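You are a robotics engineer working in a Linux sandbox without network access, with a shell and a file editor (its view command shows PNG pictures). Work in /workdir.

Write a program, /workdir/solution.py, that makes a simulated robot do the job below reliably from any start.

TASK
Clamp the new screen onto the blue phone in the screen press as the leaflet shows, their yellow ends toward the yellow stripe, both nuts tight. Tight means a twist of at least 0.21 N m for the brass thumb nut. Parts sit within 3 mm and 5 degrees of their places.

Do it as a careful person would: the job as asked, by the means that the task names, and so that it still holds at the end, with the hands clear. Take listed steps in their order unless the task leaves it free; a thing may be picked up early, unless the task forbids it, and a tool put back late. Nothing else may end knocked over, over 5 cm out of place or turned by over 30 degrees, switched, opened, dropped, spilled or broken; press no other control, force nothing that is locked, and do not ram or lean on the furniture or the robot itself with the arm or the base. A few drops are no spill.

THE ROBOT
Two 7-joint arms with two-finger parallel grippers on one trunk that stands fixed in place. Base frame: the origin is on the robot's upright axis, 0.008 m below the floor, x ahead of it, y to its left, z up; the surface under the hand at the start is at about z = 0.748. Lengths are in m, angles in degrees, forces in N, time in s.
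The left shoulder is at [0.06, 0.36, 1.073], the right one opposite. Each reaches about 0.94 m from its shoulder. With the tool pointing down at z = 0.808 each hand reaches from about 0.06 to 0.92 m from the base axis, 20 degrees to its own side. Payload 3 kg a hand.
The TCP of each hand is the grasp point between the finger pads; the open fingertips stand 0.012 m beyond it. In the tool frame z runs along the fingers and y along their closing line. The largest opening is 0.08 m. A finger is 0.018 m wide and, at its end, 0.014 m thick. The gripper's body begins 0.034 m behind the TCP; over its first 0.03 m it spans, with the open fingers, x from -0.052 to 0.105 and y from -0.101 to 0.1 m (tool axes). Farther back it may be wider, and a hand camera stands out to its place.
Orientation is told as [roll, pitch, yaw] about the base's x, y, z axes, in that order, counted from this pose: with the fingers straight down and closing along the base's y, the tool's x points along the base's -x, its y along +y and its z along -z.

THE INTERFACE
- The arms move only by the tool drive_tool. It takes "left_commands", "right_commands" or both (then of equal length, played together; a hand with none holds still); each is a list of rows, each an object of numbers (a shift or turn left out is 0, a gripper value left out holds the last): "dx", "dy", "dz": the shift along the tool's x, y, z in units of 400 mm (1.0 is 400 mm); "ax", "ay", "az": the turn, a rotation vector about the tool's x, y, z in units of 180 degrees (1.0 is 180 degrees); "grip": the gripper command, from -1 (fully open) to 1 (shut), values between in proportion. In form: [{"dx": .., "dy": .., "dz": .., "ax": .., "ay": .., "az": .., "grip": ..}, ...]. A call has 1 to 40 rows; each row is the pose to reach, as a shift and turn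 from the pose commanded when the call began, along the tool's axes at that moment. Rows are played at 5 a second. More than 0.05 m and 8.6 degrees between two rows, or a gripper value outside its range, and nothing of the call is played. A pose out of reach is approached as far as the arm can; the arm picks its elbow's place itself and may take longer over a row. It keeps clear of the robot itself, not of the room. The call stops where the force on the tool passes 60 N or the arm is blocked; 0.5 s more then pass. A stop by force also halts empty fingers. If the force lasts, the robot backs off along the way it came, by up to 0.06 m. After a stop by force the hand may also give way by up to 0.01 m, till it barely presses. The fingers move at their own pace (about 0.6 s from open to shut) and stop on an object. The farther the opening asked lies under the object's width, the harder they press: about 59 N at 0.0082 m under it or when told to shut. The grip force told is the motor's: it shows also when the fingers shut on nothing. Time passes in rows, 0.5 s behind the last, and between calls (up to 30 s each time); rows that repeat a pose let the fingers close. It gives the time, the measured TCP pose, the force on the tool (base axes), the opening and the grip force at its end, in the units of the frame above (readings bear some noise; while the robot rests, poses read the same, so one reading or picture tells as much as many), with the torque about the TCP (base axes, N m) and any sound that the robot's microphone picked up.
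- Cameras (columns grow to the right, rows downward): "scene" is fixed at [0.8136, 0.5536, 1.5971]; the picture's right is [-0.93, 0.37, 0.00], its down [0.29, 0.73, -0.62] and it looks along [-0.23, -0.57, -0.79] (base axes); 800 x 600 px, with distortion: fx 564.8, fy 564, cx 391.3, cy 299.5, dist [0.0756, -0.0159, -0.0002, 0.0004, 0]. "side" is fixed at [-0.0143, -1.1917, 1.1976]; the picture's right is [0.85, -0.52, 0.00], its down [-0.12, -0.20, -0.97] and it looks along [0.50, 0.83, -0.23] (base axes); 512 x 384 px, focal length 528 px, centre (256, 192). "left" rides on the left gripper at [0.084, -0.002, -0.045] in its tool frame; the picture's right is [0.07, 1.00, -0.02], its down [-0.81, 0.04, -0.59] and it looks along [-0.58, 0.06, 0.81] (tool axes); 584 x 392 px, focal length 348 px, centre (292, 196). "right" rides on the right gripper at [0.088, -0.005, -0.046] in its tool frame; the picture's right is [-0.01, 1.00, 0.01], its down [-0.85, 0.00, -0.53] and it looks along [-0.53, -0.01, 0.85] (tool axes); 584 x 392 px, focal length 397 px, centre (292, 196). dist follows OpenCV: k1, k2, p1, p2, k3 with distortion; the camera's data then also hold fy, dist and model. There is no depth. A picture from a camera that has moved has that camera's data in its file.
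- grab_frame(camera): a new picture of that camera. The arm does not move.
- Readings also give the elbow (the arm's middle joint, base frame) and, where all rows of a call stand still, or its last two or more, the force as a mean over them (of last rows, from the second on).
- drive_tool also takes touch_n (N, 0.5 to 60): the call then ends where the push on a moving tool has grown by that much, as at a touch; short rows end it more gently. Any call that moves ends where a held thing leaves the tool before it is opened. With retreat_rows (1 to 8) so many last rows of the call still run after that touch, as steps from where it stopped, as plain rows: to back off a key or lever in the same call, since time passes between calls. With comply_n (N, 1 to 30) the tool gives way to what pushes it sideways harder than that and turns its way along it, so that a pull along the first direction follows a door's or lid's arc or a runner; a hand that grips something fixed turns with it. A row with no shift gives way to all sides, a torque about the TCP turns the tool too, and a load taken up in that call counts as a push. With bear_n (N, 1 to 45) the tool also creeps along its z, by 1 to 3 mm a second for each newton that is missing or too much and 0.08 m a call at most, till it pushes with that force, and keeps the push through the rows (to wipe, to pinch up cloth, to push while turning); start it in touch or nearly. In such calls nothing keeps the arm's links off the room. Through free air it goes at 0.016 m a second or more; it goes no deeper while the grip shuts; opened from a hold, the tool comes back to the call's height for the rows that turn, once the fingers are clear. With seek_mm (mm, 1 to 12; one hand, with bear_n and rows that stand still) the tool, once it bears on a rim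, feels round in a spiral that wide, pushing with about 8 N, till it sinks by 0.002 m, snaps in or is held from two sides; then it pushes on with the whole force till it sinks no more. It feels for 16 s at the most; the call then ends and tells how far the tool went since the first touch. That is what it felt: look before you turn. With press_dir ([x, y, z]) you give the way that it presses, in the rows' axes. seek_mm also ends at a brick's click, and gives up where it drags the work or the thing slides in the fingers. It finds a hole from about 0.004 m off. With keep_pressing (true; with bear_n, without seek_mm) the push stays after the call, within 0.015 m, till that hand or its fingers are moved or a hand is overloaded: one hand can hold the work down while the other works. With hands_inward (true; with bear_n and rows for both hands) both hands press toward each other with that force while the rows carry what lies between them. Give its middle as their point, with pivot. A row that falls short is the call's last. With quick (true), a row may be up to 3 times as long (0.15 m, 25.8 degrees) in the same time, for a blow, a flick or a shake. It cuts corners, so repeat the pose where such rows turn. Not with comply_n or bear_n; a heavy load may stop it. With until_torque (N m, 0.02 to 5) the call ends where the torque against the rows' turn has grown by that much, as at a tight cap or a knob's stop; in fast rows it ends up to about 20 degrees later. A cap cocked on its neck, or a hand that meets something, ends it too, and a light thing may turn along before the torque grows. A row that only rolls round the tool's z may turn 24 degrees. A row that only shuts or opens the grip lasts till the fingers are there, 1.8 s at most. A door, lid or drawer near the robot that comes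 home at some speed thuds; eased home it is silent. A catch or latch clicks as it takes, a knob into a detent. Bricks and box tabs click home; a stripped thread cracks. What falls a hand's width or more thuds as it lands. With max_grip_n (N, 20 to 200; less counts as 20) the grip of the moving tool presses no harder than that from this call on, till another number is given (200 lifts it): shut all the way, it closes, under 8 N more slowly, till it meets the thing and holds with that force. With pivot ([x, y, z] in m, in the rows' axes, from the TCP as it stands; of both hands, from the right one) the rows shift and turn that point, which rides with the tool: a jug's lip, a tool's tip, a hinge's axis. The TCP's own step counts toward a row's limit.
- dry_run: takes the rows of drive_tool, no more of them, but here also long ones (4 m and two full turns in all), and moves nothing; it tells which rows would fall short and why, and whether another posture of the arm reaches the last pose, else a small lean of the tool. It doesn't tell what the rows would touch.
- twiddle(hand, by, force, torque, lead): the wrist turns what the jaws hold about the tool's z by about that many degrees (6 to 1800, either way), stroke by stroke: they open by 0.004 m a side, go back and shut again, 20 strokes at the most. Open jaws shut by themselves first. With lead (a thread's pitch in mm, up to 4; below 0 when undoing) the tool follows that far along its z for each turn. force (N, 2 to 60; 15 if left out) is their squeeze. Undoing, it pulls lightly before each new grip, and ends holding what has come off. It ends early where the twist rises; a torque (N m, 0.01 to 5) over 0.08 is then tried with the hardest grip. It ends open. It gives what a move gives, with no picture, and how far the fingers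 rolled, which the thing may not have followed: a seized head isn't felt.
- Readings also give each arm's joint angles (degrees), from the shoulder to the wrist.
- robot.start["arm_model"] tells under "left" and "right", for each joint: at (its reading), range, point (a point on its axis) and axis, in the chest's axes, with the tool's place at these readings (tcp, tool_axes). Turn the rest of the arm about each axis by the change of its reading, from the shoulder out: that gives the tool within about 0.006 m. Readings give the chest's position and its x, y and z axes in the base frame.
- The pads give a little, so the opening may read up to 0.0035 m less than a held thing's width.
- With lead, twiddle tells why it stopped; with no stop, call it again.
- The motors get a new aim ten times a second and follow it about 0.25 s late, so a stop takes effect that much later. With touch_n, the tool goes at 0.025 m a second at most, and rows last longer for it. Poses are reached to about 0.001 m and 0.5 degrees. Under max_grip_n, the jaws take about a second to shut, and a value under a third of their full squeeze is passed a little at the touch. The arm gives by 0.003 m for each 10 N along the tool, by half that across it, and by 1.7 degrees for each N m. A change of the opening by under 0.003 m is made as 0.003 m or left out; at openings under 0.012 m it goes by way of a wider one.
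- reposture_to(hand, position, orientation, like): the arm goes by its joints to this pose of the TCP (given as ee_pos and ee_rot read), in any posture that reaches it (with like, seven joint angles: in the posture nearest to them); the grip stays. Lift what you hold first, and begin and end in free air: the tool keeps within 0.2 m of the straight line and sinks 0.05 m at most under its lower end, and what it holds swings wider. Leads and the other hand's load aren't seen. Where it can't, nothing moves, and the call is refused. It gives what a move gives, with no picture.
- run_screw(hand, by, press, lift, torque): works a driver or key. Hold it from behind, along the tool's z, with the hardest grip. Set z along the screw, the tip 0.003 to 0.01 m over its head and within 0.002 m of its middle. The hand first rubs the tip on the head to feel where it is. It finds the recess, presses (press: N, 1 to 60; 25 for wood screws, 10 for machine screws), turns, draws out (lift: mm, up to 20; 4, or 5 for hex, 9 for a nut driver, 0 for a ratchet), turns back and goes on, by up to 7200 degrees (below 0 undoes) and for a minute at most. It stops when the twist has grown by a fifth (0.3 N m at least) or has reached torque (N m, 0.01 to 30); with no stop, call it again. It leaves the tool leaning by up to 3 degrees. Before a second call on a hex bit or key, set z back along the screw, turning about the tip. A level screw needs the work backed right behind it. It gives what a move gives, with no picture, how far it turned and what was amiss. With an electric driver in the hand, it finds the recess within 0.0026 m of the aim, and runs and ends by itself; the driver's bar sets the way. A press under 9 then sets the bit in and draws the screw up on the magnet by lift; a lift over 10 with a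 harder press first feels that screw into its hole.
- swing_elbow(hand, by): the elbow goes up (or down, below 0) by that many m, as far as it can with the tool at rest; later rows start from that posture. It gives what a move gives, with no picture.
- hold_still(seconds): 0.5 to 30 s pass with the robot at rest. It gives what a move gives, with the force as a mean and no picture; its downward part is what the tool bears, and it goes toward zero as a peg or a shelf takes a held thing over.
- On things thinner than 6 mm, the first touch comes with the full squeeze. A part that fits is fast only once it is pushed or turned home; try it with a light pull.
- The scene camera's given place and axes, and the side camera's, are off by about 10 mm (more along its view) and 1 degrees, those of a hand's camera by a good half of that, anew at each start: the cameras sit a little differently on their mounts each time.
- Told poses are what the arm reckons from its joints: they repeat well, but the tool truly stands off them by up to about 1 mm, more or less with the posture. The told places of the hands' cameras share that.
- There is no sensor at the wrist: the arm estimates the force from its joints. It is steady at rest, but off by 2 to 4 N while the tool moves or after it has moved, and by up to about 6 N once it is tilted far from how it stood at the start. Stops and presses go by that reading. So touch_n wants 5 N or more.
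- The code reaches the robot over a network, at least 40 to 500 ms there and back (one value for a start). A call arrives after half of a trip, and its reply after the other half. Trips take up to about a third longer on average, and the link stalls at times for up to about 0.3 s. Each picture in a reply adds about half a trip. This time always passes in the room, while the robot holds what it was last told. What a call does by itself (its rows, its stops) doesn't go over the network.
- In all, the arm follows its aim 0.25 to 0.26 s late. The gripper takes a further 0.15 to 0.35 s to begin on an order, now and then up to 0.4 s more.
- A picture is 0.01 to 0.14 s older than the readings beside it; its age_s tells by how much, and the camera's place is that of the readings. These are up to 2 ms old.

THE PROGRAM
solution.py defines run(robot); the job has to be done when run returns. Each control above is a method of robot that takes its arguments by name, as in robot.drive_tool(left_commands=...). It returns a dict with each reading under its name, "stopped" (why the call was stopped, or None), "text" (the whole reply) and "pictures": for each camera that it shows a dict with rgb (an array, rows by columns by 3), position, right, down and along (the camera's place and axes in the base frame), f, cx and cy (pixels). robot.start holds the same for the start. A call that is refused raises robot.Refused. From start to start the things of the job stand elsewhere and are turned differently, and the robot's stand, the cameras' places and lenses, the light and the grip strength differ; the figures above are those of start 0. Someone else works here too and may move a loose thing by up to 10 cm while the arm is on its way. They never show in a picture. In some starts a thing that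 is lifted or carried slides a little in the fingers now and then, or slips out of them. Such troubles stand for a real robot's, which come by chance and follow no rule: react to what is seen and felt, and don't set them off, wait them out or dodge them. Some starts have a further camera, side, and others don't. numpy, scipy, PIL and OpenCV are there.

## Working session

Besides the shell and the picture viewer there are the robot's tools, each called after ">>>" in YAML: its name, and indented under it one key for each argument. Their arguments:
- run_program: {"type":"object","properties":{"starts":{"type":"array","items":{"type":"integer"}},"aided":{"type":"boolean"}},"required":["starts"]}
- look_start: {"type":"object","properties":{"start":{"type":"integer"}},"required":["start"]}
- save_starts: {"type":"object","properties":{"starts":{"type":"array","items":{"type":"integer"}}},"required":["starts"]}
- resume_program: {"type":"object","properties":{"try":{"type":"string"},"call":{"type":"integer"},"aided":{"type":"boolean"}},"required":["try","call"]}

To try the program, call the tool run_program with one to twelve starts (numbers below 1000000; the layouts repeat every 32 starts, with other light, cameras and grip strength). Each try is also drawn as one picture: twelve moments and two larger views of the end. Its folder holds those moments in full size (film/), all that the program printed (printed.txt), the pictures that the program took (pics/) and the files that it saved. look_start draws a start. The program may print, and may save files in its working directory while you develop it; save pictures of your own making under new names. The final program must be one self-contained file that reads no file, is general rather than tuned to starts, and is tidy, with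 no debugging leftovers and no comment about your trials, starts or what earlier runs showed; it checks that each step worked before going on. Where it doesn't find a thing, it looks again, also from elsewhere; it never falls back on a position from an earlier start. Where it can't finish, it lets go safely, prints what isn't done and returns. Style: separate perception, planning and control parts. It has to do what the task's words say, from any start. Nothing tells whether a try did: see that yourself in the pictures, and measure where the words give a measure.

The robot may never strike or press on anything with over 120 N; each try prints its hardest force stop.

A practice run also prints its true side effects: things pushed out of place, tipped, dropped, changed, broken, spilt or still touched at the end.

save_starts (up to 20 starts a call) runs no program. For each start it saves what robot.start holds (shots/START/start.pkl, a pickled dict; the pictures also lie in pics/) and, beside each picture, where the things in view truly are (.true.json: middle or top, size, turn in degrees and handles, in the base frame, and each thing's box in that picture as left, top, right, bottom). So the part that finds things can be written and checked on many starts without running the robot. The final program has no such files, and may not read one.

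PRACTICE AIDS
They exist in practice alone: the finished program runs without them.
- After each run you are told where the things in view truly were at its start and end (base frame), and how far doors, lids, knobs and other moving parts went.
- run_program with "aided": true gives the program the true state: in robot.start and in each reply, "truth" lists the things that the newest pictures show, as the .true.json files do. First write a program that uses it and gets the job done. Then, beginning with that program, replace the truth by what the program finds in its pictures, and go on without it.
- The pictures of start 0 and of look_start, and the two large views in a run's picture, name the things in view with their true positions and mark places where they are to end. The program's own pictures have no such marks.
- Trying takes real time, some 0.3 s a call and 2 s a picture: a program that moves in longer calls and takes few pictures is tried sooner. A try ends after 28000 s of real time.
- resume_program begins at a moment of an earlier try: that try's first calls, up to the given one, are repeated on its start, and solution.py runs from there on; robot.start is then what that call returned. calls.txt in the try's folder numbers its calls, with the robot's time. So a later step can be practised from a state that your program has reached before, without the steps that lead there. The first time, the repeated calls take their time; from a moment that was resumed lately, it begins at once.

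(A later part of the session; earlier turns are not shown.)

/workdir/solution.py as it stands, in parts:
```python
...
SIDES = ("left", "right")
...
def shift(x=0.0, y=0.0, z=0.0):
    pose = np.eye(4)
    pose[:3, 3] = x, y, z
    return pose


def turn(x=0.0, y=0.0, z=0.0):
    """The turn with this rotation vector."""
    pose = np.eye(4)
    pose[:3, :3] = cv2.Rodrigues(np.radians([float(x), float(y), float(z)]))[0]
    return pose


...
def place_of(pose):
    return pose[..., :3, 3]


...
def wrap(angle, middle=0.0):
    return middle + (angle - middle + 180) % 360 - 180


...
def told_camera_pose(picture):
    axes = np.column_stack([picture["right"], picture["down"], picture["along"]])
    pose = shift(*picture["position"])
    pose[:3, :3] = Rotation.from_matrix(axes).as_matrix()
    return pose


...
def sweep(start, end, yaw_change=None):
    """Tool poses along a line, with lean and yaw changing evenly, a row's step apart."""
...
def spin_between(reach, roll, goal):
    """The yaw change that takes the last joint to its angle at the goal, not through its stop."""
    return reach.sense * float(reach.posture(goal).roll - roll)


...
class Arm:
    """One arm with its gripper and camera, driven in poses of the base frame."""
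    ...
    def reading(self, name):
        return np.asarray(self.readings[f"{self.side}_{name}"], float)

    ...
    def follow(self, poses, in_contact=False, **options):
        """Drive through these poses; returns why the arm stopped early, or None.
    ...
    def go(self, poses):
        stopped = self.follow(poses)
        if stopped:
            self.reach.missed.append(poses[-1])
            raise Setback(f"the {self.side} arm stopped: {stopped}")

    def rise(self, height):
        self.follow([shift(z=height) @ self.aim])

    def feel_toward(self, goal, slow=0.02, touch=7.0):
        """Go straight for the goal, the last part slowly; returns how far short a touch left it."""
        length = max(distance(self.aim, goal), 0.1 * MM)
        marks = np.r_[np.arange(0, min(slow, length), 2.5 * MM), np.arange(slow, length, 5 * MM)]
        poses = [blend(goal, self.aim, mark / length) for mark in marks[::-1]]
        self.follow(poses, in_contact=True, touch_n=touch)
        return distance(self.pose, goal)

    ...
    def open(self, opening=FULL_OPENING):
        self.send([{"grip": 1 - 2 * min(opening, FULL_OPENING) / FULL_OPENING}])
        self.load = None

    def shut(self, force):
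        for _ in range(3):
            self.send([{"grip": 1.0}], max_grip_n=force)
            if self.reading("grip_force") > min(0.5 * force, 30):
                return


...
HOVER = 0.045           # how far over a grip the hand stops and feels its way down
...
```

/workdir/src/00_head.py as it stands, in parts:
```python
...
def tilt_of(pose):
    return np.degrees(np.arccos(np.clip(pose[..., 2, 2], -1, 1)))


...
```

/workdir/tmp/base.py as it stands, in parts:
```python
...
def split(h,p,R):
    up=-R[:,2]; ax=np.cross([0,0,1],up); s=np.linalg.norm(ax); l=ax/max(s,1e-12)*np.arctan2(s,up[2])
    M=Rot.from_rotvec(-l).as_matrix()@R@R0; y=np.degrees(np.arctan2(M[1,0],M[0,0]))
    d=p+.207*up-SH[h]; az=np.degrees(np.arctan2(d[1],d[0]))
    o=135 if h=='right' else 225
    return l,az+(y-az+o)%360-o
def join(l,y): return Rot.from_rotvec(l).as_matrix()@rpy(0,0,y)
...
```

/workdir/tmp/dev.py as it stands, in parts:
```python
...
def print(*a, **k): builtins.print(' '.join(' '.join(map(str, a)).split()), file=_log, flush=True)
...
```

View /workdir/tmp/v.png

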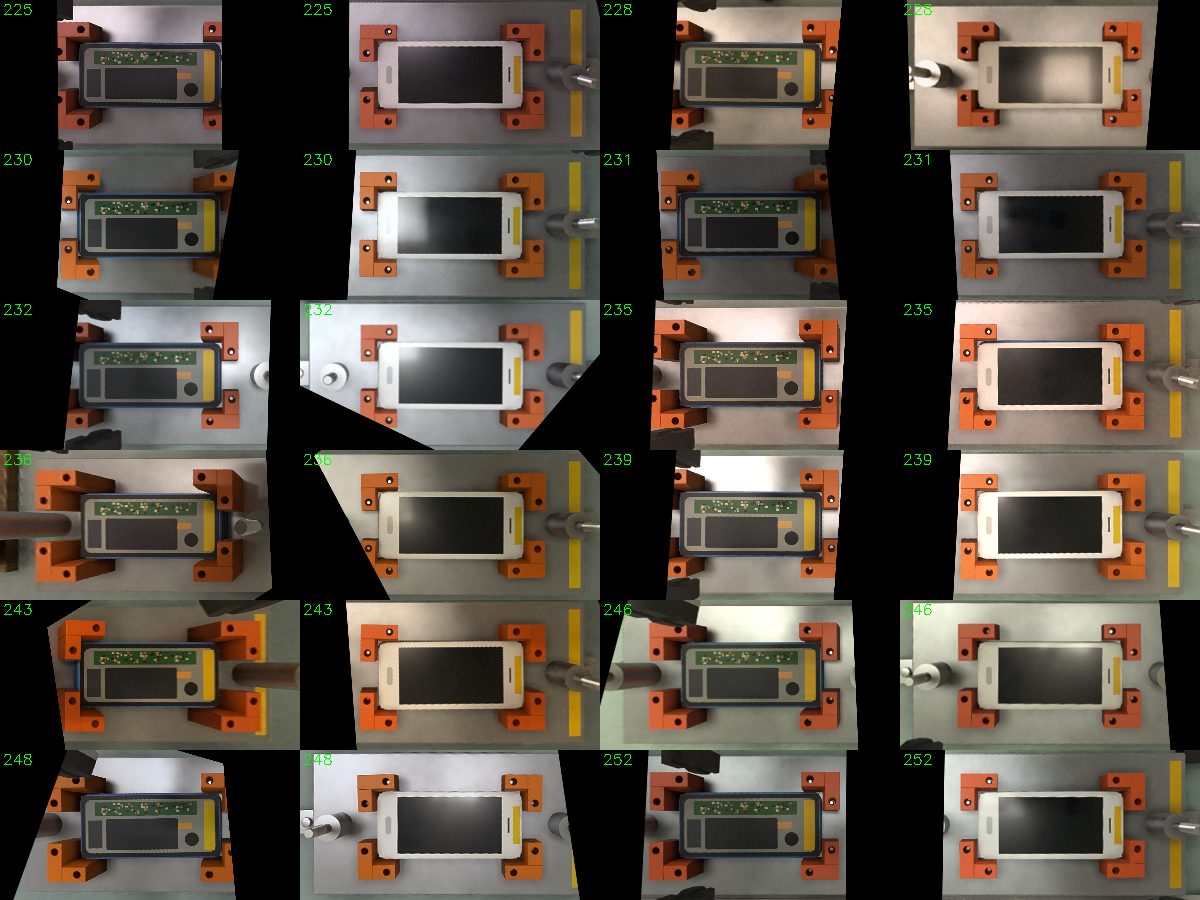

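>>> run_program:
  starts: [256,258,259,261,265,269,272,274,276,277,279,283]

```text
start 256: the program ran to its end; ended at 827 s after 417 calls; force stops 0; side effects: none; picture: runs/027_start256/film.png
truly, at the start (base frame, m): corner stop middle [0.901, 0.264, 0.756], turned 121.0 degrees; corner stop middle [0.517, 0.153, 0.756], turned -127.0 degrees; corner stop middle [0.473, 0.185, 0.756], turned -94.0 degrees; corner stop middle [0.56, 0.235, 0.756], turned -176.0 degrees; screenless blue phone middle [0.731, -0.312, 0.769], turned 93.0 degrees; new white screen middle [0.833, -0.32, 0.767], turned 96.0 degrees; red press pad middle [0.462, -0.269, 0.753], turned 134.0 degrees; black pressure bar middle [0.546, -0.056, 0.753], turned -25.0 degrees; brass thumb nut middle [0.74, 0.307, 0.755], turned 94.0 degrees; brass thumb nut middle [0.765, 0.186, 0.755], turned 20.0 degrees; cleaning alcohol bottle middle [0.748, 0.478, 0.819], turned -53.0 degrees; ribbed parts rest middle [0.786, -0.32, 0.757], turned -88.0 degrees
truly, at the end (base frame, m): corner stop middle [0.79, -0.055, 0.771], turned -167.0 degrees; corner stop middle [0.842, -0.044, 0.771], turned -77.0 degrees; corner stop middle [0.765, 0.056, 0.771], turned 103.0 degrees; corner stop middle [0.817, 0.067, 0.771], turned 12.0 degrees; screenless blue phone middle [0.804, 0.007, 0.767], turned -77.0 degrees; new white screen middle [0.804, 0.006, 0.772], turned -78.0 degrees; red press pad middle [0.804, 0.006, 0.778], turned 103.0 degrees; black pressure bar middle [0.804, 0.006, 0.788], turned 103.0 degrees; brass thumb nut middle [0.783, 0.095, 0.799], turned -135.0 degrees; brass thumb nut middle [0.824, -0.084, 0.799], turned 72.0 degrees; cleaning alcohol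 bottle middle [0.748, 0.478, 0.819], turned -53.0 degrees
Done: the screen is clamped onto the phone and both nuts are tight.

start 258: the program ran to its end; ended at 1069 s after 451 calls; force stops 0; side effects: none; picture: runs/027_start258/film.png
truly, at the start (base frame, m): corner stop middle [0.645, 0.187, 0.752], turned 26.0 degrees; corner stop middle [0.716, 0.167, 0.752], turned -51.0 degrees; corner stop middle [0.665, 0.001, 0.752], turned -165.0 degrees; corner stop middle [0.867, 0.321, 0.752], turned -50.0 degrees; screenless blue phone middle [0.62, -0.229, 0.765], turned 94.0 degrees; new white screen middle [0.713, -0.22, 0.762], turned 84.0 degrees; red press pad middle [0.48, -0.031, 0.748], turned -93.0 degrees; black pressure bar middle [0.659, 0.382, 0.748], turned 109.0 degrees; brass thumb nut middle [0.768, 0.246, 0.751], turned -58.0 degrees; brass thumb nut middle [0.674, 0.045, 0.751], turned 115.0 degrees; cotton bud pot middle [0.56, 0.281, 0.791], turned 154.0 degrees; cleaning alcohol bottle middle [0.459, 0.371, 0.814], turned -159.0 degrees; ribbed parts rest middle [0.669, -0.225, 0.752], turned -86.0 degrees; steel thumb screw middle [0.723, -0.504, 0.761], turned -97.0 degrees; new green battery pack middle [0.577, -0.53, 0.749], turned -135.0 degrees
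truly, at the end (base frame, m): corner stop middle [0.836, 0.008, 0.769], turned -96.0 degrees; corner stop middle [0.776, 0.014, 0.769], turned 173.0 degrees; corner stop middle [0.792, 0.145, 0.769], turned 83.0 degrees; corner stop middle [0.852, 0.138, 0.769], turned -7.0 degrees; screenless blue phone middle [0.814, 0.076, 0.765], turned -97.0 degrees; new white screen middle [0.813, 0.076, 0.77], turned -97.0 degrees; red press pad middle [0.813, 0.076, 0.777], turned 83.0 degrees; black pressure bar middle [0.814, 0.076, 0.788], turned 83.0 degrees; brass thumb nut middle [0.827, 0.181, 0.802], turned 37.0 degrees; brass thumb nut middle [0.801, -0.029, 0.802], turned -108.0 degrees; cleaning alcohol bottle middle [0.459, 0.371, 0.814], turned -159.0 degrees; cotton bud pot middle [0.56, 0.281, 0.791], turned 154.0 degrees; new green battery pack middle [0.577, -0.53, 0.749], turned -135.0 degrees; yellow battery cover middle [0.546, -0.677, 0.748], turned -94.0 degrees
Setback: the pressure bar is no longer where it was
Done: the screen is clamped onto the phone and both nuts are tight.

start 259: the program ran to its end; ended at 1105 s after 478 calls; force stops 0; side effects: none; picture: runs/027_start259/film.png
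truly, at the start (base frame, m): corner stop middle [0.695, 0.387, 0.751], turned 82.0 degrees; corner stop middle [0.673, 0.272, 0.751], turned 82.0 degrees; corner stop middle [0.615, 0.198, 0.751], turned 86.0 degrees; corner stop middle [0.74, 0.497, 0.751], turned -169.0 degrees; screenless blue phone middle [0.564, -0.047, 0.765], turned 53.0 degrees; new white screen middle [0.664, -0.095, 0.762], turned -115.0 degrees; red press pad middle [0.597, -0.315, 0.748], turned -75.0 degrees; black pressure bar middle [0.544, 0.153, 0.748], turned 152.0 degrees; brass thumb nut middle [0.836, 0.372, 0.751], turned 61.0 degrees; brass thumb nut middle [0.785, 0.467, 0.751], turned 114.0 degrees; cotton bud pot middle [0.529, 0.437, 0.79], turned -87.0 degrees; ribbed parts rest middle [0.625, -0.076, 0.752], turned -118.0 degrees; cleaning alcohol bottle middle [0.414, -0.416, 0.814], turned -117.0 degrees; steel thumb screw middle [0.689, -0.46, 0.763], turned -96.0 degrees
truly, at the end (base frame, m): corner stop middle [0.737, 0.059, 0.768], turned 174.0 degrees; corner stop middle [0.75, 0.184, 0.768], turned 83.0 degrees; corner stop middle [0.793, 0.053, 0.768], turned -97.0 degrees; corner stop middle [0.807, 0.177, 0.768], turned -7.0 degrees; screenless blue phone middle [0.772, 0.118, 0.763], turned -96.0 degrees; new white screen middle [0.772, 0.118, 0.769], turned -96.0 degrees; red press pad middle [0.771, 0.118, 0.776], turned -96.0 degrees; black pressure bar middle [0.772, 0.119, 0.786], turned -96.0 degrees; brass thumb nut middle [0.761, 0.017, 0.799], turned -3.0 degrees; brass thumb nut middle [0.783, 0.219, 0.799], turned 153.0 degrees; cleaning alcohol bottle middle [0.414, -0.416, 0.814], turned -117.0 degrees; cotton bud pot middle [0.529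, 0.437, 0.79], turned -87.0 degrees; new green battery pack middle [0.56, -0.49, 0.749], turned -75.0 degrees; yellow battery cover middle [0.514, -0.638, 0.749], turned -93.0 degrees; steel thumb screw middle [0.689, -0.46, 0.763], turned -96.0 degrees; steel thumb screw middle [0.683, -0.512, 0.763], turned -96.0 degrees
Setback: the left arm stopped: stopped in row 9 (left hand): the held thing left the tool; the commanded pose is now the measured one
Setback: the left arm stopped: stopped in row 1 (left hand): the held thing left the tool; the commanded pose is now the measured one
Done: the screen is clamped onto the phone and both nuts are tight.

start 261: the program ran to its end; ended at 1257 s after 563 calls; force stops 0; side effects: none; picture: runs/027_start261/film.png
truly, at the start (base frame, m): corner stop middle [0.567, 0.137, 0.749], turned -174.0 degrees; corner stop middle [0.636, 0.377, 0.749], turned 29.0 degrees; corner stop middle [0.847, 0.277, 0.749], turned 106.0 degrees; corner stop middle [0.784, 0.406, 0.749], turned -175.0 degrees; screenless blue phone middle [0.689, -0.199, 0.762], turned 92.0 degrees; new white screen middle [0.779, -0.2, 0.759], turned -89.0 degrees; red press pad middle [0.531, 0.256, 0.746], turned 60.0 degrees; black pressure bar middle [0.644, 0.107, 0.746], turned -101.0 degrees; brass thumb nut middle [0.711, 0.125, 0.748], turned 157.0 degrees; brass thumb nut middle [0.734, 0.27, 0.748], turned -97.0 degrees; cleaning alcohol bottle middle [0.562, -0.219, 0.811], turned -11.0 degrees; cotton bud pot middle [0.456, 0.411, 0.788], turned -114.0 degrees; ribbed parts rest middle [0.736, -0.197, 0.749], turned -88.0 degrees
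truly, at the end (base frame, m): corner stop middle [0.839, 0.122, 0.766], turned -5.0 degrees; corner stop middle [0.768, -0.001, 0.766], turned 176.0 degrees; corner stop middle [0.779, 0.128, 0.766], turned 85.0 degrees; corner stop middle [0.827, -0.007, 0.766], turned -95.0 degrees; screenless blue phone middle [0.802, 0.061, 0.761], turned -95.0 degrees; new white screen middle [0.804, 0.061, 0.767], turned -95.0 degrees; red press pad middle [0.804, 0.06, 0.774], turned 85.0 degrees; black pressure bar middle [0.804, 0.061, 0.785], turned 84.0 degrees; brass thumb nut middle [0.794, -0.043, 0.798], turned -61.0 degrees; brass thumb nut middle [0.813, 0.164, 0.798], turned 65.0 degrees; cotton bud pot middle [0.456, 0.411, 0.788], turned -114.0 degrees; cleaning alcohol bottle middle [0.562, -0.219, 0.811], turned -11.0 degrees; new green battery pack middle [0.606, -0.509, 0.746], turned -114.0 degrees
Setback: the left arm stopped: stopped in row 13 (left hand): the held thing left the tool; the commanded pose is now the measured one
Setback: the left arm stopped: stopped in row 19 (left hand): the held thing left the tool; the commanded pose is now the measured one
Setback: the right arm stopped: stopped in row 5 (right hand): the held thing left the tool; the commanded pose is now the measured one
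Done: the screen is clamped onto the phone and both nuts are tight.

start 265: the program ran to its end; ended at 891 s after 461 calls; force stops 0; side effects: none; picture: runs/027_start265/film.png
truly, at the start (base frame, m): corner stop middle [0.59, 0.237, 0.745], turned 126.0 degrees; corner stop middle [0.733, 0.091, 0.745], turned -45.0 degrees; corner stop middle [0.812, 0.168, 0.745], turned 88.0 degrees; corner stop middle [0.611, 0.06, 0.745], turned 25.0 degrees; screenless blue phone middle [0.62, -0.238, 0.759], turned -123.0 degrees; new white screen middle [0.698, -0.283, 0.757], turned 61.0 degrees; red press pad middle [0.573, -0.43, 0.742], turned -19.0 degrees; black pressure bar middle [0.575, -0.051, 0.742], turned 165.0 degrees; brass thumb nut middle [0.899, 0.205, 0.744], turned 116.0 degrees; brass thumb nut middle [0.65, 0.168, 0.744], turned 109.0 degrees; ribbed parts rest middle [0.662, -0.262, 0.746], turned -120.0 degrees
truly, at the end (base frame, m): corner stop middle [0.85, -0.021, 0.761], turned -9.0 degrees; corner stop middle [0.829, -0.141, 0.761], turned -100.0 degrees; corner stop middle [0.794, -0.011, 0.761], turned 80.0 degrees; corner stop middle [0.774, -0.131, 0.761], turned 170.0 degrees; screenless blue phone middle [0.812, -0.075, 0.757], turned -100.0 degrees; new white screen middle [0.812, -0.076, 0.762], turned -100.0 degrees; red press pad middle [0.811, -0.076, 0.769], turned -99.0 degrees; black pressure bar middle [0.812, -0.076, 0.779], turned 80.0 degrees; brass thumb nut middle [0.828, 0.022, 0.791], turned -169.0 degrees; brass thumb nut middle [0.795, -0.173, 0.791], turned 180.0 degrees; new green battery pack middle [0.593, -0.617, 0.743], turned -116.0 degrees; ribbed parts rest middle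 [0.662, -0.262, 0.746], turned -120.0 degrees
Done: the screen is clamped onto the phone and both nuts are tight.

start 269: the program ran to its end; ended at 854 s after 430 calls; force stops 0; side effects: none; picture: runs/027_start269/film.png
truly, at the start (base frame, m): corner stop middle [0.809, 0.222, 0.745], turned -23.0 degrees; corner stop middle [0.605, 0.044, 0.745], turned -96.0 degrees; corner stop middle [0.637, 0.206, 0.745], turned -7.0 degrees; corner stop middle [0.724, -0.105, 0.745], turned -78.0 degrees; screenless blue phone middle [0.749, -0.281, 0.758], turned 105.0 degrees; new white screen middle [0.841, -0.246, 0.756], turned 113.0 degrees; red press pad middle [0.527, -0.239, 0.742], turned 118.0 degrees; black pressure bar middle [0.544, 0.226, 0.742], turned -111.0 degrees; brass thumb nut middle [0.738, 0.157, 0.744], turned -56.0 degrees; brass thumb nut middle [0.712, 0.064, 0.744], turned 41.0 degrees; cotton bud pot middle [0.788, 0.382, 0.784], turned -87.0 degrees; ribbed parts rest middle [0.805, -0.261, 0.745], turned -69.0 degrees
truly, at the end (base frame, m): corner stop middle [0.787, 0.072, 0.762], turned 93.0 degrees; corner stop middle [0.848, 0.076, 0.762], turned 3.0 degrees; corner stop middle [0.856, -0.055, 0.762], turned -87.0 degrees; corner stop middle [0.795, -0.059, 0.762], turned -176.0 degrees; screenless blue phone middle [0.821, 0.009, 0.758], turned -86.0 degrees; new white screen middle [0.822, 0.009, 0.764], turned -87.0 degrees; red press pad middle [0.823, 0.009, 0.771], turned 93.0 degrees; black pressure bar middle [0.822, 0.008, 0.782], turned -86.0 degrees; brass thumb nut middle [0.816, 0.114, 0.795], turned -179.0 degrees; brass thumb nut middle [0.828, -0.098, 0.795], turned -119.0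 degrees
Done: the screen is clamped onto the phone and both nuts are tight.

start 272: the program ran to its end; ended at 914 s after 455 calls; force stops 0; side effects: none; picture: runs/027_start272/film.png
truly, at the start (base frame, m): corner stop middle [0.729, 0.247, 0.742], turned 135.0 degrees; corner stop middle [0.804, 0.435, 0.742], turned 25.0 degrees; corner stop middle [0.69, 0.062, 0.742], turned -165.0 degrees; corner stop middle [0.862, 0.364, 0.742], turned -75.0 degrees; screenless blue phone middle [0.644, -0.207, 0.755], turned 77.0 degrees; new white screen middle [0.774, -0.21, 0.753], turned -83.0 degrees; red press pad middle [0.374, 0.126, 0.739], turned 144.0 degrees; black pressure bar middle [0.53, 0.022, 0.739], turned 69.0 degrees; brass thumb nut middle [0.628, -0.03, 0.741], turned 155.0 degrees; brass thumb nut middle [0.649, 0.325, 0.741], turned 177.0 degrees; ribbed parts rest middle [0.727, -0.207, 0.743], turned -89.0 degrees
truly, at the end (base frame, m): corner stop middle [0.805, 0.137, 0.758], turned 11.0 degrees; corner stop middle [0.772, 0.01, 0.758], turned -170.0 degrees; corner stop middle [0.75, 0.127, 0.758], turned 101.0 degrees; corner stop middle [0.827, 0.02, 0.758], turned -79.0 degrees; screenless blue phone middle [0.788, 0.074, 0.754], turned -79.0 degrees; new white screen middle [0.789, 0.074, 0.759], turned -80.0 degrees; red press pad middle [0.787, 0.073, 0.765], turned -80.0 degrees; black pressure bar middle [0.789, 0.074, 0.775], turned -79.0 degrees; brass thumb nut middle [0.806, -0.022, 0.788], turned -74.0 degrees; brass thumb nut middle [0.77, 0.169, 0.788], turned 43.0 degrees; cleaning alcohol bottle middle [0.687, 0.592, 0.805], turned -76.0 degrees
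Done: the screen is clamped onto the phone and both nuts are tight.

start 274: the program ran to its end; ended at 1051 s after 465 calls; force stops 0; side effects: none; picture: runs/027_start274/film.png
truly, at the start (base frame, m): corner stop middle [0.677, -0.034, 0.755], turned -19.0 degrees; corner stop middle [0.85, 0.145, 0.755], turned 52.0 degrees; corner stop middle [0.904, 0.278, 0.755], turned -149.0 degrees; corner stop middle [0.753, 0.362, 0.755], turned -70.0 degrees; screenless blue phone middle [0.67, -0.287, 0.771], turned 75.0 degrees; new white screen middle [0.767, -0.266, 0.768], turned 87.0 degrees; red press pad middle [0.394, -0.182, 0.752], turned -47.0 degrees; black pressure bar middle [0.566, 0.143, 0.752], turned 179.0 degrees; brass thumb nut middle [0.523, 0.007, 0.755], turned -61.0 degrees; brass thumb nut middle [0.617, 0.27, 0.755], turned -166.0 degrees; ribbed parts rest middle [0.722, -0.266, 0.757], turned -92.0 degrees; cleaning alcohol bottle middle [0.84, -0.515, 0.818], turned 101.0 degrees; leaflet middle [0.969, -0.063, 0.889], turned -96.0 degrees; steel thumb screw middle [0.689, -0.599, 0.767], turned -97.0 degrees
truly, at the end (base frame, m): corner stop middle [0.744, -0.078, 0.771], turned 173.0 degrees; corner stop middle [0.758, 0.042, 0.771], turned 83.0 degrees; corner stop middle [0.8, -0.085, 0.771], turned -96.0 degrees; corner stop middle [0.814, 0.035, 0.771], turned -7.0 degrees; screenless blue phone middle [0.779, -0.022, 0.767], turned -97.0 degrees; new white screen middle [0.779, -0.022, 0.772], turned -97.0 degrees; red press pad middle [0.779, -0.022, 0.779], turned -97.0 degrees; black pressure bar middle [0.778, -0.022, 0.789], turned -97.0 degrees; brass thumb nut middle [0.767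, -0.118, 0.801], turned 115.0 degrees; brass thumb nut middle [0.791, 0.075, 0.801], turned 174.0 degrees; new green battery pack middle [0.522, -0.637, 0.753], turned -70.0 degrees; steel thumb screw middle [0.689, -0.599, 0.767], turned -97.0 degrees
Setback: the thumb nut is no longer where it was
Done: the screen is clamped onto the phone and both nuts are tight.

start 276: the program ran to its end; ended at 841 s after 444 calls; force stops 0; side effects: none; picture: runs/027_start276/film.png
truly, at the start (base frame, m): corner stop middle [0.822, 0.423, 0.756], turned -165.0 degrees; corner stop middle [0.511, 0.323, 0.756], turned 120.0 degrees; corner stop middle [0.796, 0.242, 0.756], turned 65.0 degrees; corner stop middle [0.664, 0.26, 0.756], turned -175.0 degrees; screenless blue phone middle [0.709, -0.208, 0.771], turned 93.0 degrees; new white screen middle [0.803, -0.229, 0.768], turned -76.0 degrees; red press pad middle [0.737, -0.387, 0.753], turned -8.0 degrees; black pressure bar middle [0.533, 0.053, 0.753], turned 55.0 degrees; brass thumb nut middle [0.745, -0.101, 0.755], turned -164.0 degrees; brass thumb nut middle [0.693, 0.058, 0.755], turned 3.0 degrees; ribbed parts rest middle [0.762, -0.214, 0.758], turned -105.0 degrees
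truly, at the end (base frame, m): corner stop middle [0.853, -0.01, 0.771], turned -75.0 degrees; corner stop middle [0.801, -0.024, 0.771], turned -165.0 degrees; corner stop middle [0.772, 0.089, 0.771], turned 104.0 degrees; corner stop middle [0.823, 0.102, 0.771], turned 14.0 degrees; screenless blue phone middle [0.812, 0.039, 0.767], turned -75.0 degrees; new white screen middle [0.812, 0.039, 0.772], turned -75.0 degrees; red press pad middle [0.814, 0.039, 0.778], turned -76.0 degrees; black pressure bar middle [0.813, 0.039, 0.788], turned 105.0 degrees; brass thumb nut middle [0.836, -0.052, 0.8], turned 28.0 degrees; brass thumb nut middle [0.788, 0.13, 0.8], turned 74.0 degrees
Done: the screen is clamped onto the phone and both nuts are tight.

start 277: the program ran to its end; ended at 906 s after 469 calls; force stops 0; side effects: none; picture: runs/027_start277/film.png
truly, at the start (base frame, m): corner stop middle [0.81, 0.228, 0.741], turned -120.0 degrees; corner stop middle [0.714, 0.076, 0.741], turned -59.0 degrees; corner stop middle [0.717, 0.178, 0.741], turned -79.0 degrees; corner stop middle [0.737, 0.26, 0.741], turned -79.0 degrees; screenless blue phone middle [0.563, -0.38, 0.755], turned -63.0 degrees; new white screen middle [0.654, -0.352, 0.753], turned -70.0 degrees; red press pad middle [0.286, -0.179, 0.737], turned 103.0 degrees; black pressure bar middle [0.492, 0.148, 0.737], turned -62.0 degrees; brass thumb nut middle [0.528, -0.095, 0.74], turned 172.0 degrees; brass thumb nut middle [0.63, 0.06, 0.74], turned -169.0 degrees; ribbed parts rest middle [0.609, -0.368, 0.742], turned -75.0 degrees; cleaning alcohol bottle middle [0.708, -0.627, 0.803], turned 40.0 degrees
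truly, at the end (base frame, m): corner stop middle [0.68, -0.048, 0.758], turned 86.0 degrees; corner stop middle [0.731, -0.184, 0.758], turned -94.0 degrees; corner stop middle [0.67, -0.18, 0.758], turned 176.0 degrees; corner stop middle [0.74, -0.052, 0.758], turned -3.0 degrees; screenless blue phone middle [0.705, -0.116, 0.754], turned -94.0 degrees; new white screen middle [0.706, -0.116, 0.76], turned -94.0 degrees; red press pad middle [0.705, -0.116, 0.767], turned 86.0 degrees; black pressure bar middle [0.706, -0.116, 0.778], turned 86.0 degrees; brass thumb nut middle [0.712, -0.009, 0.791], turned 49.0 degrees; brass thumb nut middle [0.698, -0.222, 0.791], turned 132.0 degrees; ribbed parts rest middle [0.609, -0.368, 0.742], turned -75.0 degrees
Setback: the thumb nut is no longer where it was
Setback: the left arm stopped: stopped in row 6 (left hand): the held thing left the tool; the commanded pose is now the measured one
Done: the screen is clamped onto the phone and both nuts are tight.

start 279: the program ran to its end; ended at 887 s after 441 calls; force stops 0; side effects: none; picture: runs/027_start279/film.png
truly, at the start (base frame, m): corner stop middle [0.521, 0.123, 0.749], turned 119.0 degrees; corner stop middle [0.685, 0.248, 0.749], turned 103.0 degrees; corner stop middle [0.677, 0.035, 0.749], turned -35.0 degrees; corner stop middle [0.634, 0.114, 0.749], turned 88.0 degrees; screenless blue phone middle [0.718, -0.156, 0.763], turned 88.0 degrees; new white screen middle [0.804, -0.167, 0.76], turned 65.0 degrees; red press pad middle [0.489, -0.287, 0.746], turned 75.0 degrees; black pressure bar middle [0.741, 0.485, 0.746], turned 56.0 degrees; brass thumb nut middle [0.604, 0.042, 0.748], turned -78.0 degrees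; brass thumb nut middle [0.556, -0.016, 0.748], turned -80.0 degrees; cleaning alcohol bottle middle [0.544, 0.315, 0.812], turned 122.0 degrees; ribbed parts rest middle [0.756, -0.171, 0.75], turned -87.0 degrees; new green battery pack middle [0.739, -0.563, 0.747], turned -102.0 degrees
truly, at the end (base frame, m): corner stop middle [0.837, 0.009, 0.764], turned -84.0 degrees; corner stop middle [0.77, 0.117, 0.764], turned 97.0 degrees; corner stop middle [0.784, 0.002, 0.764], turned -173.0 degrees; corner stop middle [0.823, 0.124, 0.764], turned 8.0 degrees; screenless blue phone middle [0.804, 0.063, 0.76], turned -83.0 degrees; new white screen middle [0.803, 0.063, 0.765], turned -83.0 degrees; red press pad middle [0.804, 0.063, 0.771], turned -82.0 degrees; black pressure bar middle [0.803, 0.064, 0.781], turned 98.0 degrees; brass thumb nut middle [0.792, 0.156, 0.793], turned -45.0 degrees; brass thumb nut middle [0.815, -0.03, 0.793], turned 137.0 degrees; cleaning alcohol bottle middle [0.544, 0.315, 0.812], turned 122.0 degrees
Setback: the corner stop is no longer where it was
Done: the screen is clamped onto the phone and both nuts are tight.

start 283: the program ran to its end; ended at 897 s after 433 calls; force stops 0; side effects: none; picture: runs/027_start283/film.png
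truly, at the start (base frame, m): corner stop middle [0.784, 0.179, 0.747], turned -39.0 degrees; corner stop middle [0.624, 0.02, 0.747], turned -105.0 degrees; corner stop middle [0.776, 0.268, 0.747], turned -45.0 degrees; corner stop middle [0.935, 0.236, 0.747], turned 146.0 degrees; screenless blue phone middle [0.488, -0.193, 0.761], turned 68.0 degrees; new white screen middle [0.575, -0.236, 0.758], turned 59.0 degrees; red press pad middle [0.373, -0.067, 0.744], turned -85.0 degrees; black pressure bar middle [0.609, 0.298, 0.744], turned 65.0 degrees; brass thumb nut middle [0.611, -0.024, 0.747], turned 7.0 degrees; brass thumb nut middle [0.775, 0.097, 0.747], turned -11.0 degrees; ribbed parts rest middle [0.531, -0.215, 0.748], turned -117.0 degrees; cotton bud pot middle [0.475, -0.483, 0.786], turned -122.0 degrees; cleaning alcohol bottle middle [0.427, 0.385, 0.81], turned 57.0 degrees
truly, at the end (base frame, m): corner stop middle [0.76, -0.003, 0.763], turned -5.0 degrees; corner stop middle [0.748, -0.126, 0.763], turned -95.0 degrees; corner stop middle [0.704, 0.002, 0.763], turned 85.0 degrees; corner stop middle [0.692, -0.12, 0.763], turned 174.0 degrees; screenless blue phone middle [0.726, -0.062, 0.759], turned -95.0 degrees; new white screen middle [0.727, -0.062, 0.765], turned -96.0 degrees; red press pad middle [0.727, -0.06, 0.771], turned -95.0 degrees; black pressure bar middle [0.727, -0.061, 0.782], turned 85.0 degrees; brass thumb nut middle [0.717, -0.161, 0.794], turned 99.0 degrees; brass thumb nut middle [0.735, 0.037, 0.794], turned -77.0 degrees; cleaning alcohol bottle middle [0.427, 0.385, 0.81], turned 57.0 degrees; cotton bud pot middle [0.475, -0.483, 0.786], turned -122.0 degrees; ribbed parts rest middle [0.531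, -0.215, 0.748], turned -117.0 degrees; new green battery pack middle [0.551, -0.641, 0.745], turned -45.0 degrees; steel thumb screw middle [0.651, -0.641, 0.759], turned -95.0 degrees
Done: the screen is clamped onto the phone and both nuts are tight.
```

```bash
cd /workdir && OMP_NUM_THREADS=1 python3 tmp/ends.py 027 && cat > tmp/probe.py <<'EOF'

import glob, json, pickle
def run(robot):
    model = pickle.load(open('/workdir/shots/0/start.pkl', 'rb'))
    st = dict(robot.hold_still(seconds=0.5)); st['arm_model'] = model['arm_model']
    st['pictures'] = {h: robot.grab_frame(camera=h)['pictures'][h] for h in SIDES}
    class R:
        start = st
        def __getattr__(s, n): return getattr(robot, n)
    arms = {h: Arm(R(), h) for h in SIDES}
    for h, pic in PICS:
        arm = arms[h]; tool = told_camera_pose(pic) @ inv(arm.camera.told_mount)
        def yaw():
            T = [t for t in robot.grab_frame(camera=h)['truth'] if 'nut' in t['name']]
            return min(T, key=lambda t: norm(t['centre'] - place_of(tool)))['yaw']
        def mz(): return robot.hold_still(seconds=2)[h + '_moment'][2]
        arm.open(0.038); up = shift(z=0.04) @ tool
        arm.go([*sweep(arm.aim, up, spin_between(arm.reach, arm.roll, up)), tool]); y0 = yaw()
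        arm.feel_toward(shift(z=-HOVER) @ tool)
        arm.go([arm.aim @ turn(z=2)]); base = [mz() for _ in range(3)]
        arm.shut(200); out = []
        for i in range(14):
            out.append(f'{np.mean([mz(), mz()]) - np.mean(base):.2f}/{wrap(yaw() - y0):.0f}')
            axis = shift(*place_of(arm.aim)); arm.follow([axis @ turn(z=-0.4) @ inv(axis) @ arm.aim], in_contact=True)
        print(h, 'grip', arm.reading('grip_force'), 'base', base, 'twist/nut turn:', ' '.join(out))
        arm.open(0.038); print('  open', mz() - np.mean(base)); arm.rise(0.085); arm.go(sweep(arm.aim, arm.reach.resting, spin_between(arm.reach, arm.roll, arm.reach.resting)))
EOF
cat > tmp/mkprobe.sh <<'EOF'
python3 - $1 > /workdir/tmp/pics.py <<'E2'
import sys,glob,json
fs=sorted(glob.glob(f'/workdir/runs/{sys.argv[1]}/pics/*.json'),key=lambda f:int(f.split('/')[-1].split('_')[0]))[-2:]
print('\nPICS =',[('left' if 'left' in f else 'right',json.load(open(f))) for f in fs])
E2
cat /workdir/tmp/solution_v026.py /workdir/tmp/pics.py /workdir/tmp/probe.py > /workdir/solution.py; tail -n 1 /workdir/runs/$1/calls.txt
EOF
sh tmp/mkprobe.sh 027_start272
```

```text
455 914.0 s reposture_to
```

View /workdir/tmp/v.png

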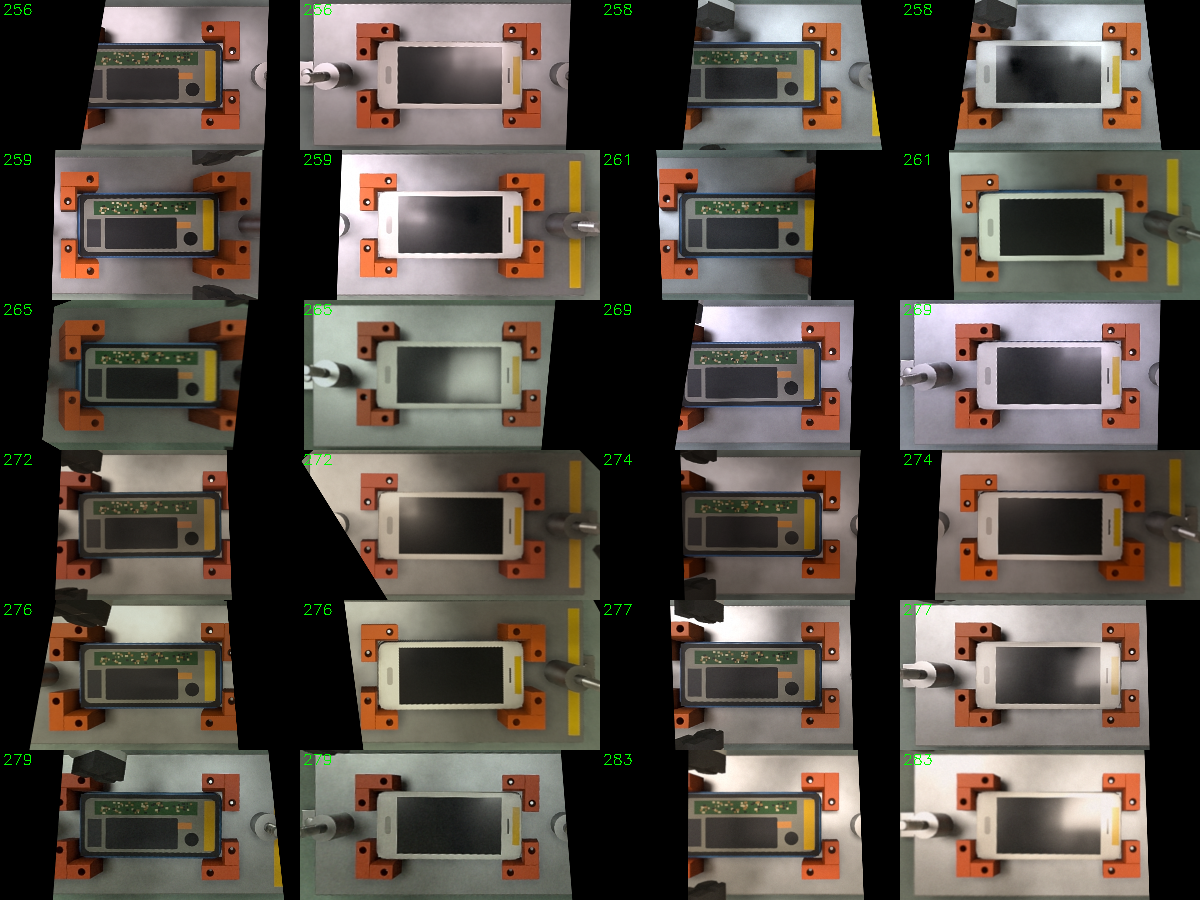

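>>> resume_program:
  try: "027_start272"
  call: 455
  aided: true

```text
start 272: the program ran to its end; ended at 1138 s after 141 calls; force stops 0; side effects: none; picture: runs/028_start272/film.png
truly, at the start (base frame, m): corner stop middle [0.729, 0.247, 0.742], turned 135.0 degrees; corner stop middle [0.804, 0.435, 0.742], turned 25.0 degrees; corner stop middle [0.69, 0.062, 0.742], turned -165.0 degrees; corner stop middle [0.862, 0.364, 0.742], turned -75.0 degrees; screenless blue phone middle [0.644, -0.207, 0.755], turned 77.0 degrees; new white screen middle [0.774, -0.21, 0.753], turned -83.0 degrees; red press pad middle [0.374, 0.126, 0.739], turned 144.0 degrees; black pressure bar middle [0.53, 0.022, 0.739], turned 69.0 degrees; brass thumb nut middle [0.628, -0.03, 0.741], turned 155.0 degrees; brass thumb nut middle [0.649, 0.325, 0.741], turned 177.0 degrees; ribbed parts rest middle [0.727, -0.207, 0.743], turned -89.0 degrees
truly, at the end (base frame, m): corner stop middle [0.805, 0.137, 0.758], turned 11.0 degrees; corner stop middle [0.772, 0.01, 0.758], turned -170.0 degrees; corner stop middle [0.75, 0.127, 0.758], turned 101.0 degrees; corner stop middle [0.827, 0.02, 0.758], turned -79.0 degrees; screenless blue phone middle [0.788, 0.074, 0.754], turned -79.0 degrees; new white screen middle [0.789, 0.074, 0.759], turned -80.0 degrees; red press pad middle [0.787, 0.073, 0.765], turned -80.0 degrees; black pressure bar middle [0.789, 0.074, 0.775], turned -79.0 degrees; brass thumb nut middle [0.806, -0.022, 0.788], turned -85.0 degrees; brass thumb nut middle [0.77, 0.169, 0.788], turned 36.0 degrees; cleaning alcohol bottle middle [0.687, 0.592, 0.805], turned -76.0 degrees
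right grip 68.0 base [-0.03, -0.04, -0.02] twist/nut turn: -0.20/-1 0.16/-1 0.15/-2 0.30/-3 0.10/-4 0.32/-5 0.25/-7 0.24/-7 -0.11/-8 0.15/-9 0.14/-9 0.14/-10 0.04/-10 0.26/-11
  open -0.07
left grip 67.5 base [-0.16, -0.15, -0.16] twist/nut turn: 0.35/0 0.29/-1 0.28/-2 0.24/-3 0.28/-3 0.26/-4 0.30/-4 0.22/-5 0.30/-5 0.26/-5 0.18/-6 0.33/-6 0.27/-7 0.29/-7
  open -0.08333333333333334
```

```bash
cd /workdir && python3 - <<'EOF'
s=open('tmp/probe.py').read()
a=s.index("        arm.go([arm.aim @ turn(z=2)])"); b=s.index("        arm.open(0.038); print('  open'")
s=s[:a]+'''        def spin(a, n=1):
            axis = shift(*place_of(arm.aim)); arm.follow([axis @ turn(z=a*(i+1)/n) @ inv(axis) @ arm.aim for i in range(n)], in_contact=True)
        spin(-70); base = [mz()]; arm.shut(200); out = []
        for i in range(10):
            spin(7, 4); m = arm.reading('moment')[2]; out.append(f'{wrap(yaw() - y0):.0f}:{m - base[0]:.2f},{robot.hold_still(seconds=1)[h + "_moment"][2] - base[0]:.2f}')
        print(h, 'grip', arm.reading('grip_force'), 'tilt', tilt_of(tool), 'base', base, 'undo', ' '.join(out)); out = []
        for i in range(30):
            spin(-5, 3); m = arm.reading('moment')[2]; out.append(f'{wrap(yaw() - y0):.0f}:{m - base[0]:.2f},{robot.hold_still(seconds=1)[h + "_moment"][2] - base[0]:.2f}')
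        print('do up', ' '.join(out))
'''+s[b:]
open('tmp/probe.py','w').write(s)
EOF
sh tmp/mkprobe.sh 027_start272
```

```text
455 914.0 s reposture_to
```

>>> resume_program:
  try: "027_start272"
  call: 455
  aided: true

```text
start 272: the program ran to its end; ended at 1197 s after 265 calls; force stops 1, the hardest at 65 N; side effects: none; picture: runs/029_start272/film.png
truly, at the start (base frame, m): corner stop middle [0.729, 0.247, 0.742], turned 135.0 degrees; corner stop middle [0.804, 0.435, 0.742], turned 25.0 degrees; corner stop middle [0.69, 0.062, 0.742], turned -165.0 degrees; corner stop middle [0.862, 0.364, 0.742], turned -75.0 degrees; screenless blue phone middle [0.644, -0.207, 0.755], turned 77.0 degrees; new white screen middle [0.774, -0.21, 0.753], turned -83.0 degrees; red press pad middle [0.374, 0.126, 0.739], turned 144.0 degrees; black pressure bar middle [0.53, 0.022, 0.739], turned 69.0 degrees; brass thumb nut middle [0.628, -0.03, 0.741], turned 155.0 degrees; brass thumb nut middle [0.649, 0.325, 0.741], turned 177.0 degrees; ribbed parts rest middle [0.727, -0.207, 0.743], turned -89.0 degrees
truly, at the end (base frame, m): corner stop middle [0.805, 0.137, 0.758], turned 11.0 degrees; corner stop middle [0.772, 0.01, 0.758], turned -170.0 degrees; corner stop middle [0.75, 0.127, 0.758], turned 101.0 degrees; corner stop middle [0.827, 0.02, 0.758], turned -79.0 degrees; screenless blue phone middle [0.788, 0.074, 0.754], turned -79.0 degrees; new white screen middle [0.789, 0.074, 0.759], turned -80.0 degrees; red press pad middle [0.787, 0.073, 0.765], turned -80.0 degrees; black pressure bar middle [0.789, 0.074, 0.775], turned -79.0 degrees; brass thumb nut middle [0.806, -0.022, 0.788], turned -94.0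 degrees; brass thumb nut middle [0.77, 0.169, 0.788], turned 23.0 degrees; cleaning alcohol bottle middle [0.687, 0.592, 0.805], turned -76.0 degrees
right grip 68.2 tilt 165.13029595998987 base [-0.06] undo 6:-0.10,0.23 14:0.04,0.10 20:0.01,0.00 28:0.09,0.07 34:0.03,0.03 42:0.11,0.12 49:0.05,0.07 56:0.01,0.06 63:0.09,0.06 70:0.01,0.00
do up 65:0.04,0.00 60:-0.04,0.00 55:0.05,0.02 50:0.11,0.10 45:0.04,0.04 40:0.01,0.00 35:-0.01,-0.03 30:0.11,0.10 25:0.11,0.10 20:0.04,0.06 15:0.01,0.00 11:-0.14,0.17 6:0.31,-0.02 1:0.35,0.45 -3:0.11,0.39 -3:0.42,0.44 -3:0.36,0.16 -6:0.21,0.05 -9:0.56,0.38 -13:0.56,0.48 -16:0.84,0.41 -18:0.53,0.19 -19:0.65,0.36 -20:0.55,0.30 -20:0.40,0.08 -20:0.15,-0.10 -20:0.51,0.50 -20:0.47,0.44 -20:-0.03,0.12 -21:0.77,0.26
  open -0.010000000000000009
left grip 67.8 tilt 179.70026663264753 base [-0.11] undo 1:-0.03,-0.07 1:-0.50,-0.22 7:-0.20,0.17 14:-0.18,-0.08 21:0.02,-0.20 28:-0.04,0.02 35:-0.10,-0.11 42:0.01,0.01 49:0.02,0.03 56:-0.06,-0.06
do up 52:-0.01,-0.02 46:-0.09,-0.09 42:-0.08,-0.10 36:-0.09,-0.09 32:-0.01,-0.07 27:0.04,-0.02 22:0.04,0.02 17:-0.02,-0.15 13:0.15,0.08 8:0.37,0.06 4:0.06,0.32 0:0.26,-0.03 -5:0.44,-0.01 -9:0.50,0.09 -13:0.96,0.19 -14:0.48,0.22 -15:0.64,0.13 -15:0.54,-0.14 -15:0.34,-0.04 -15:0.21,-0.07 -16:0.64,-0.08 -17:0.78,-0.01 -17:0.69,0.46 -18:0.52,-0.14 -18:0.22,-0.27 -18:0.16,-0.09 -18:0.49,0.08 -18:0.74,0.49 -19:0.76,-0.05 -20:0.68,0.34
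  open 0.009999999999999995
```

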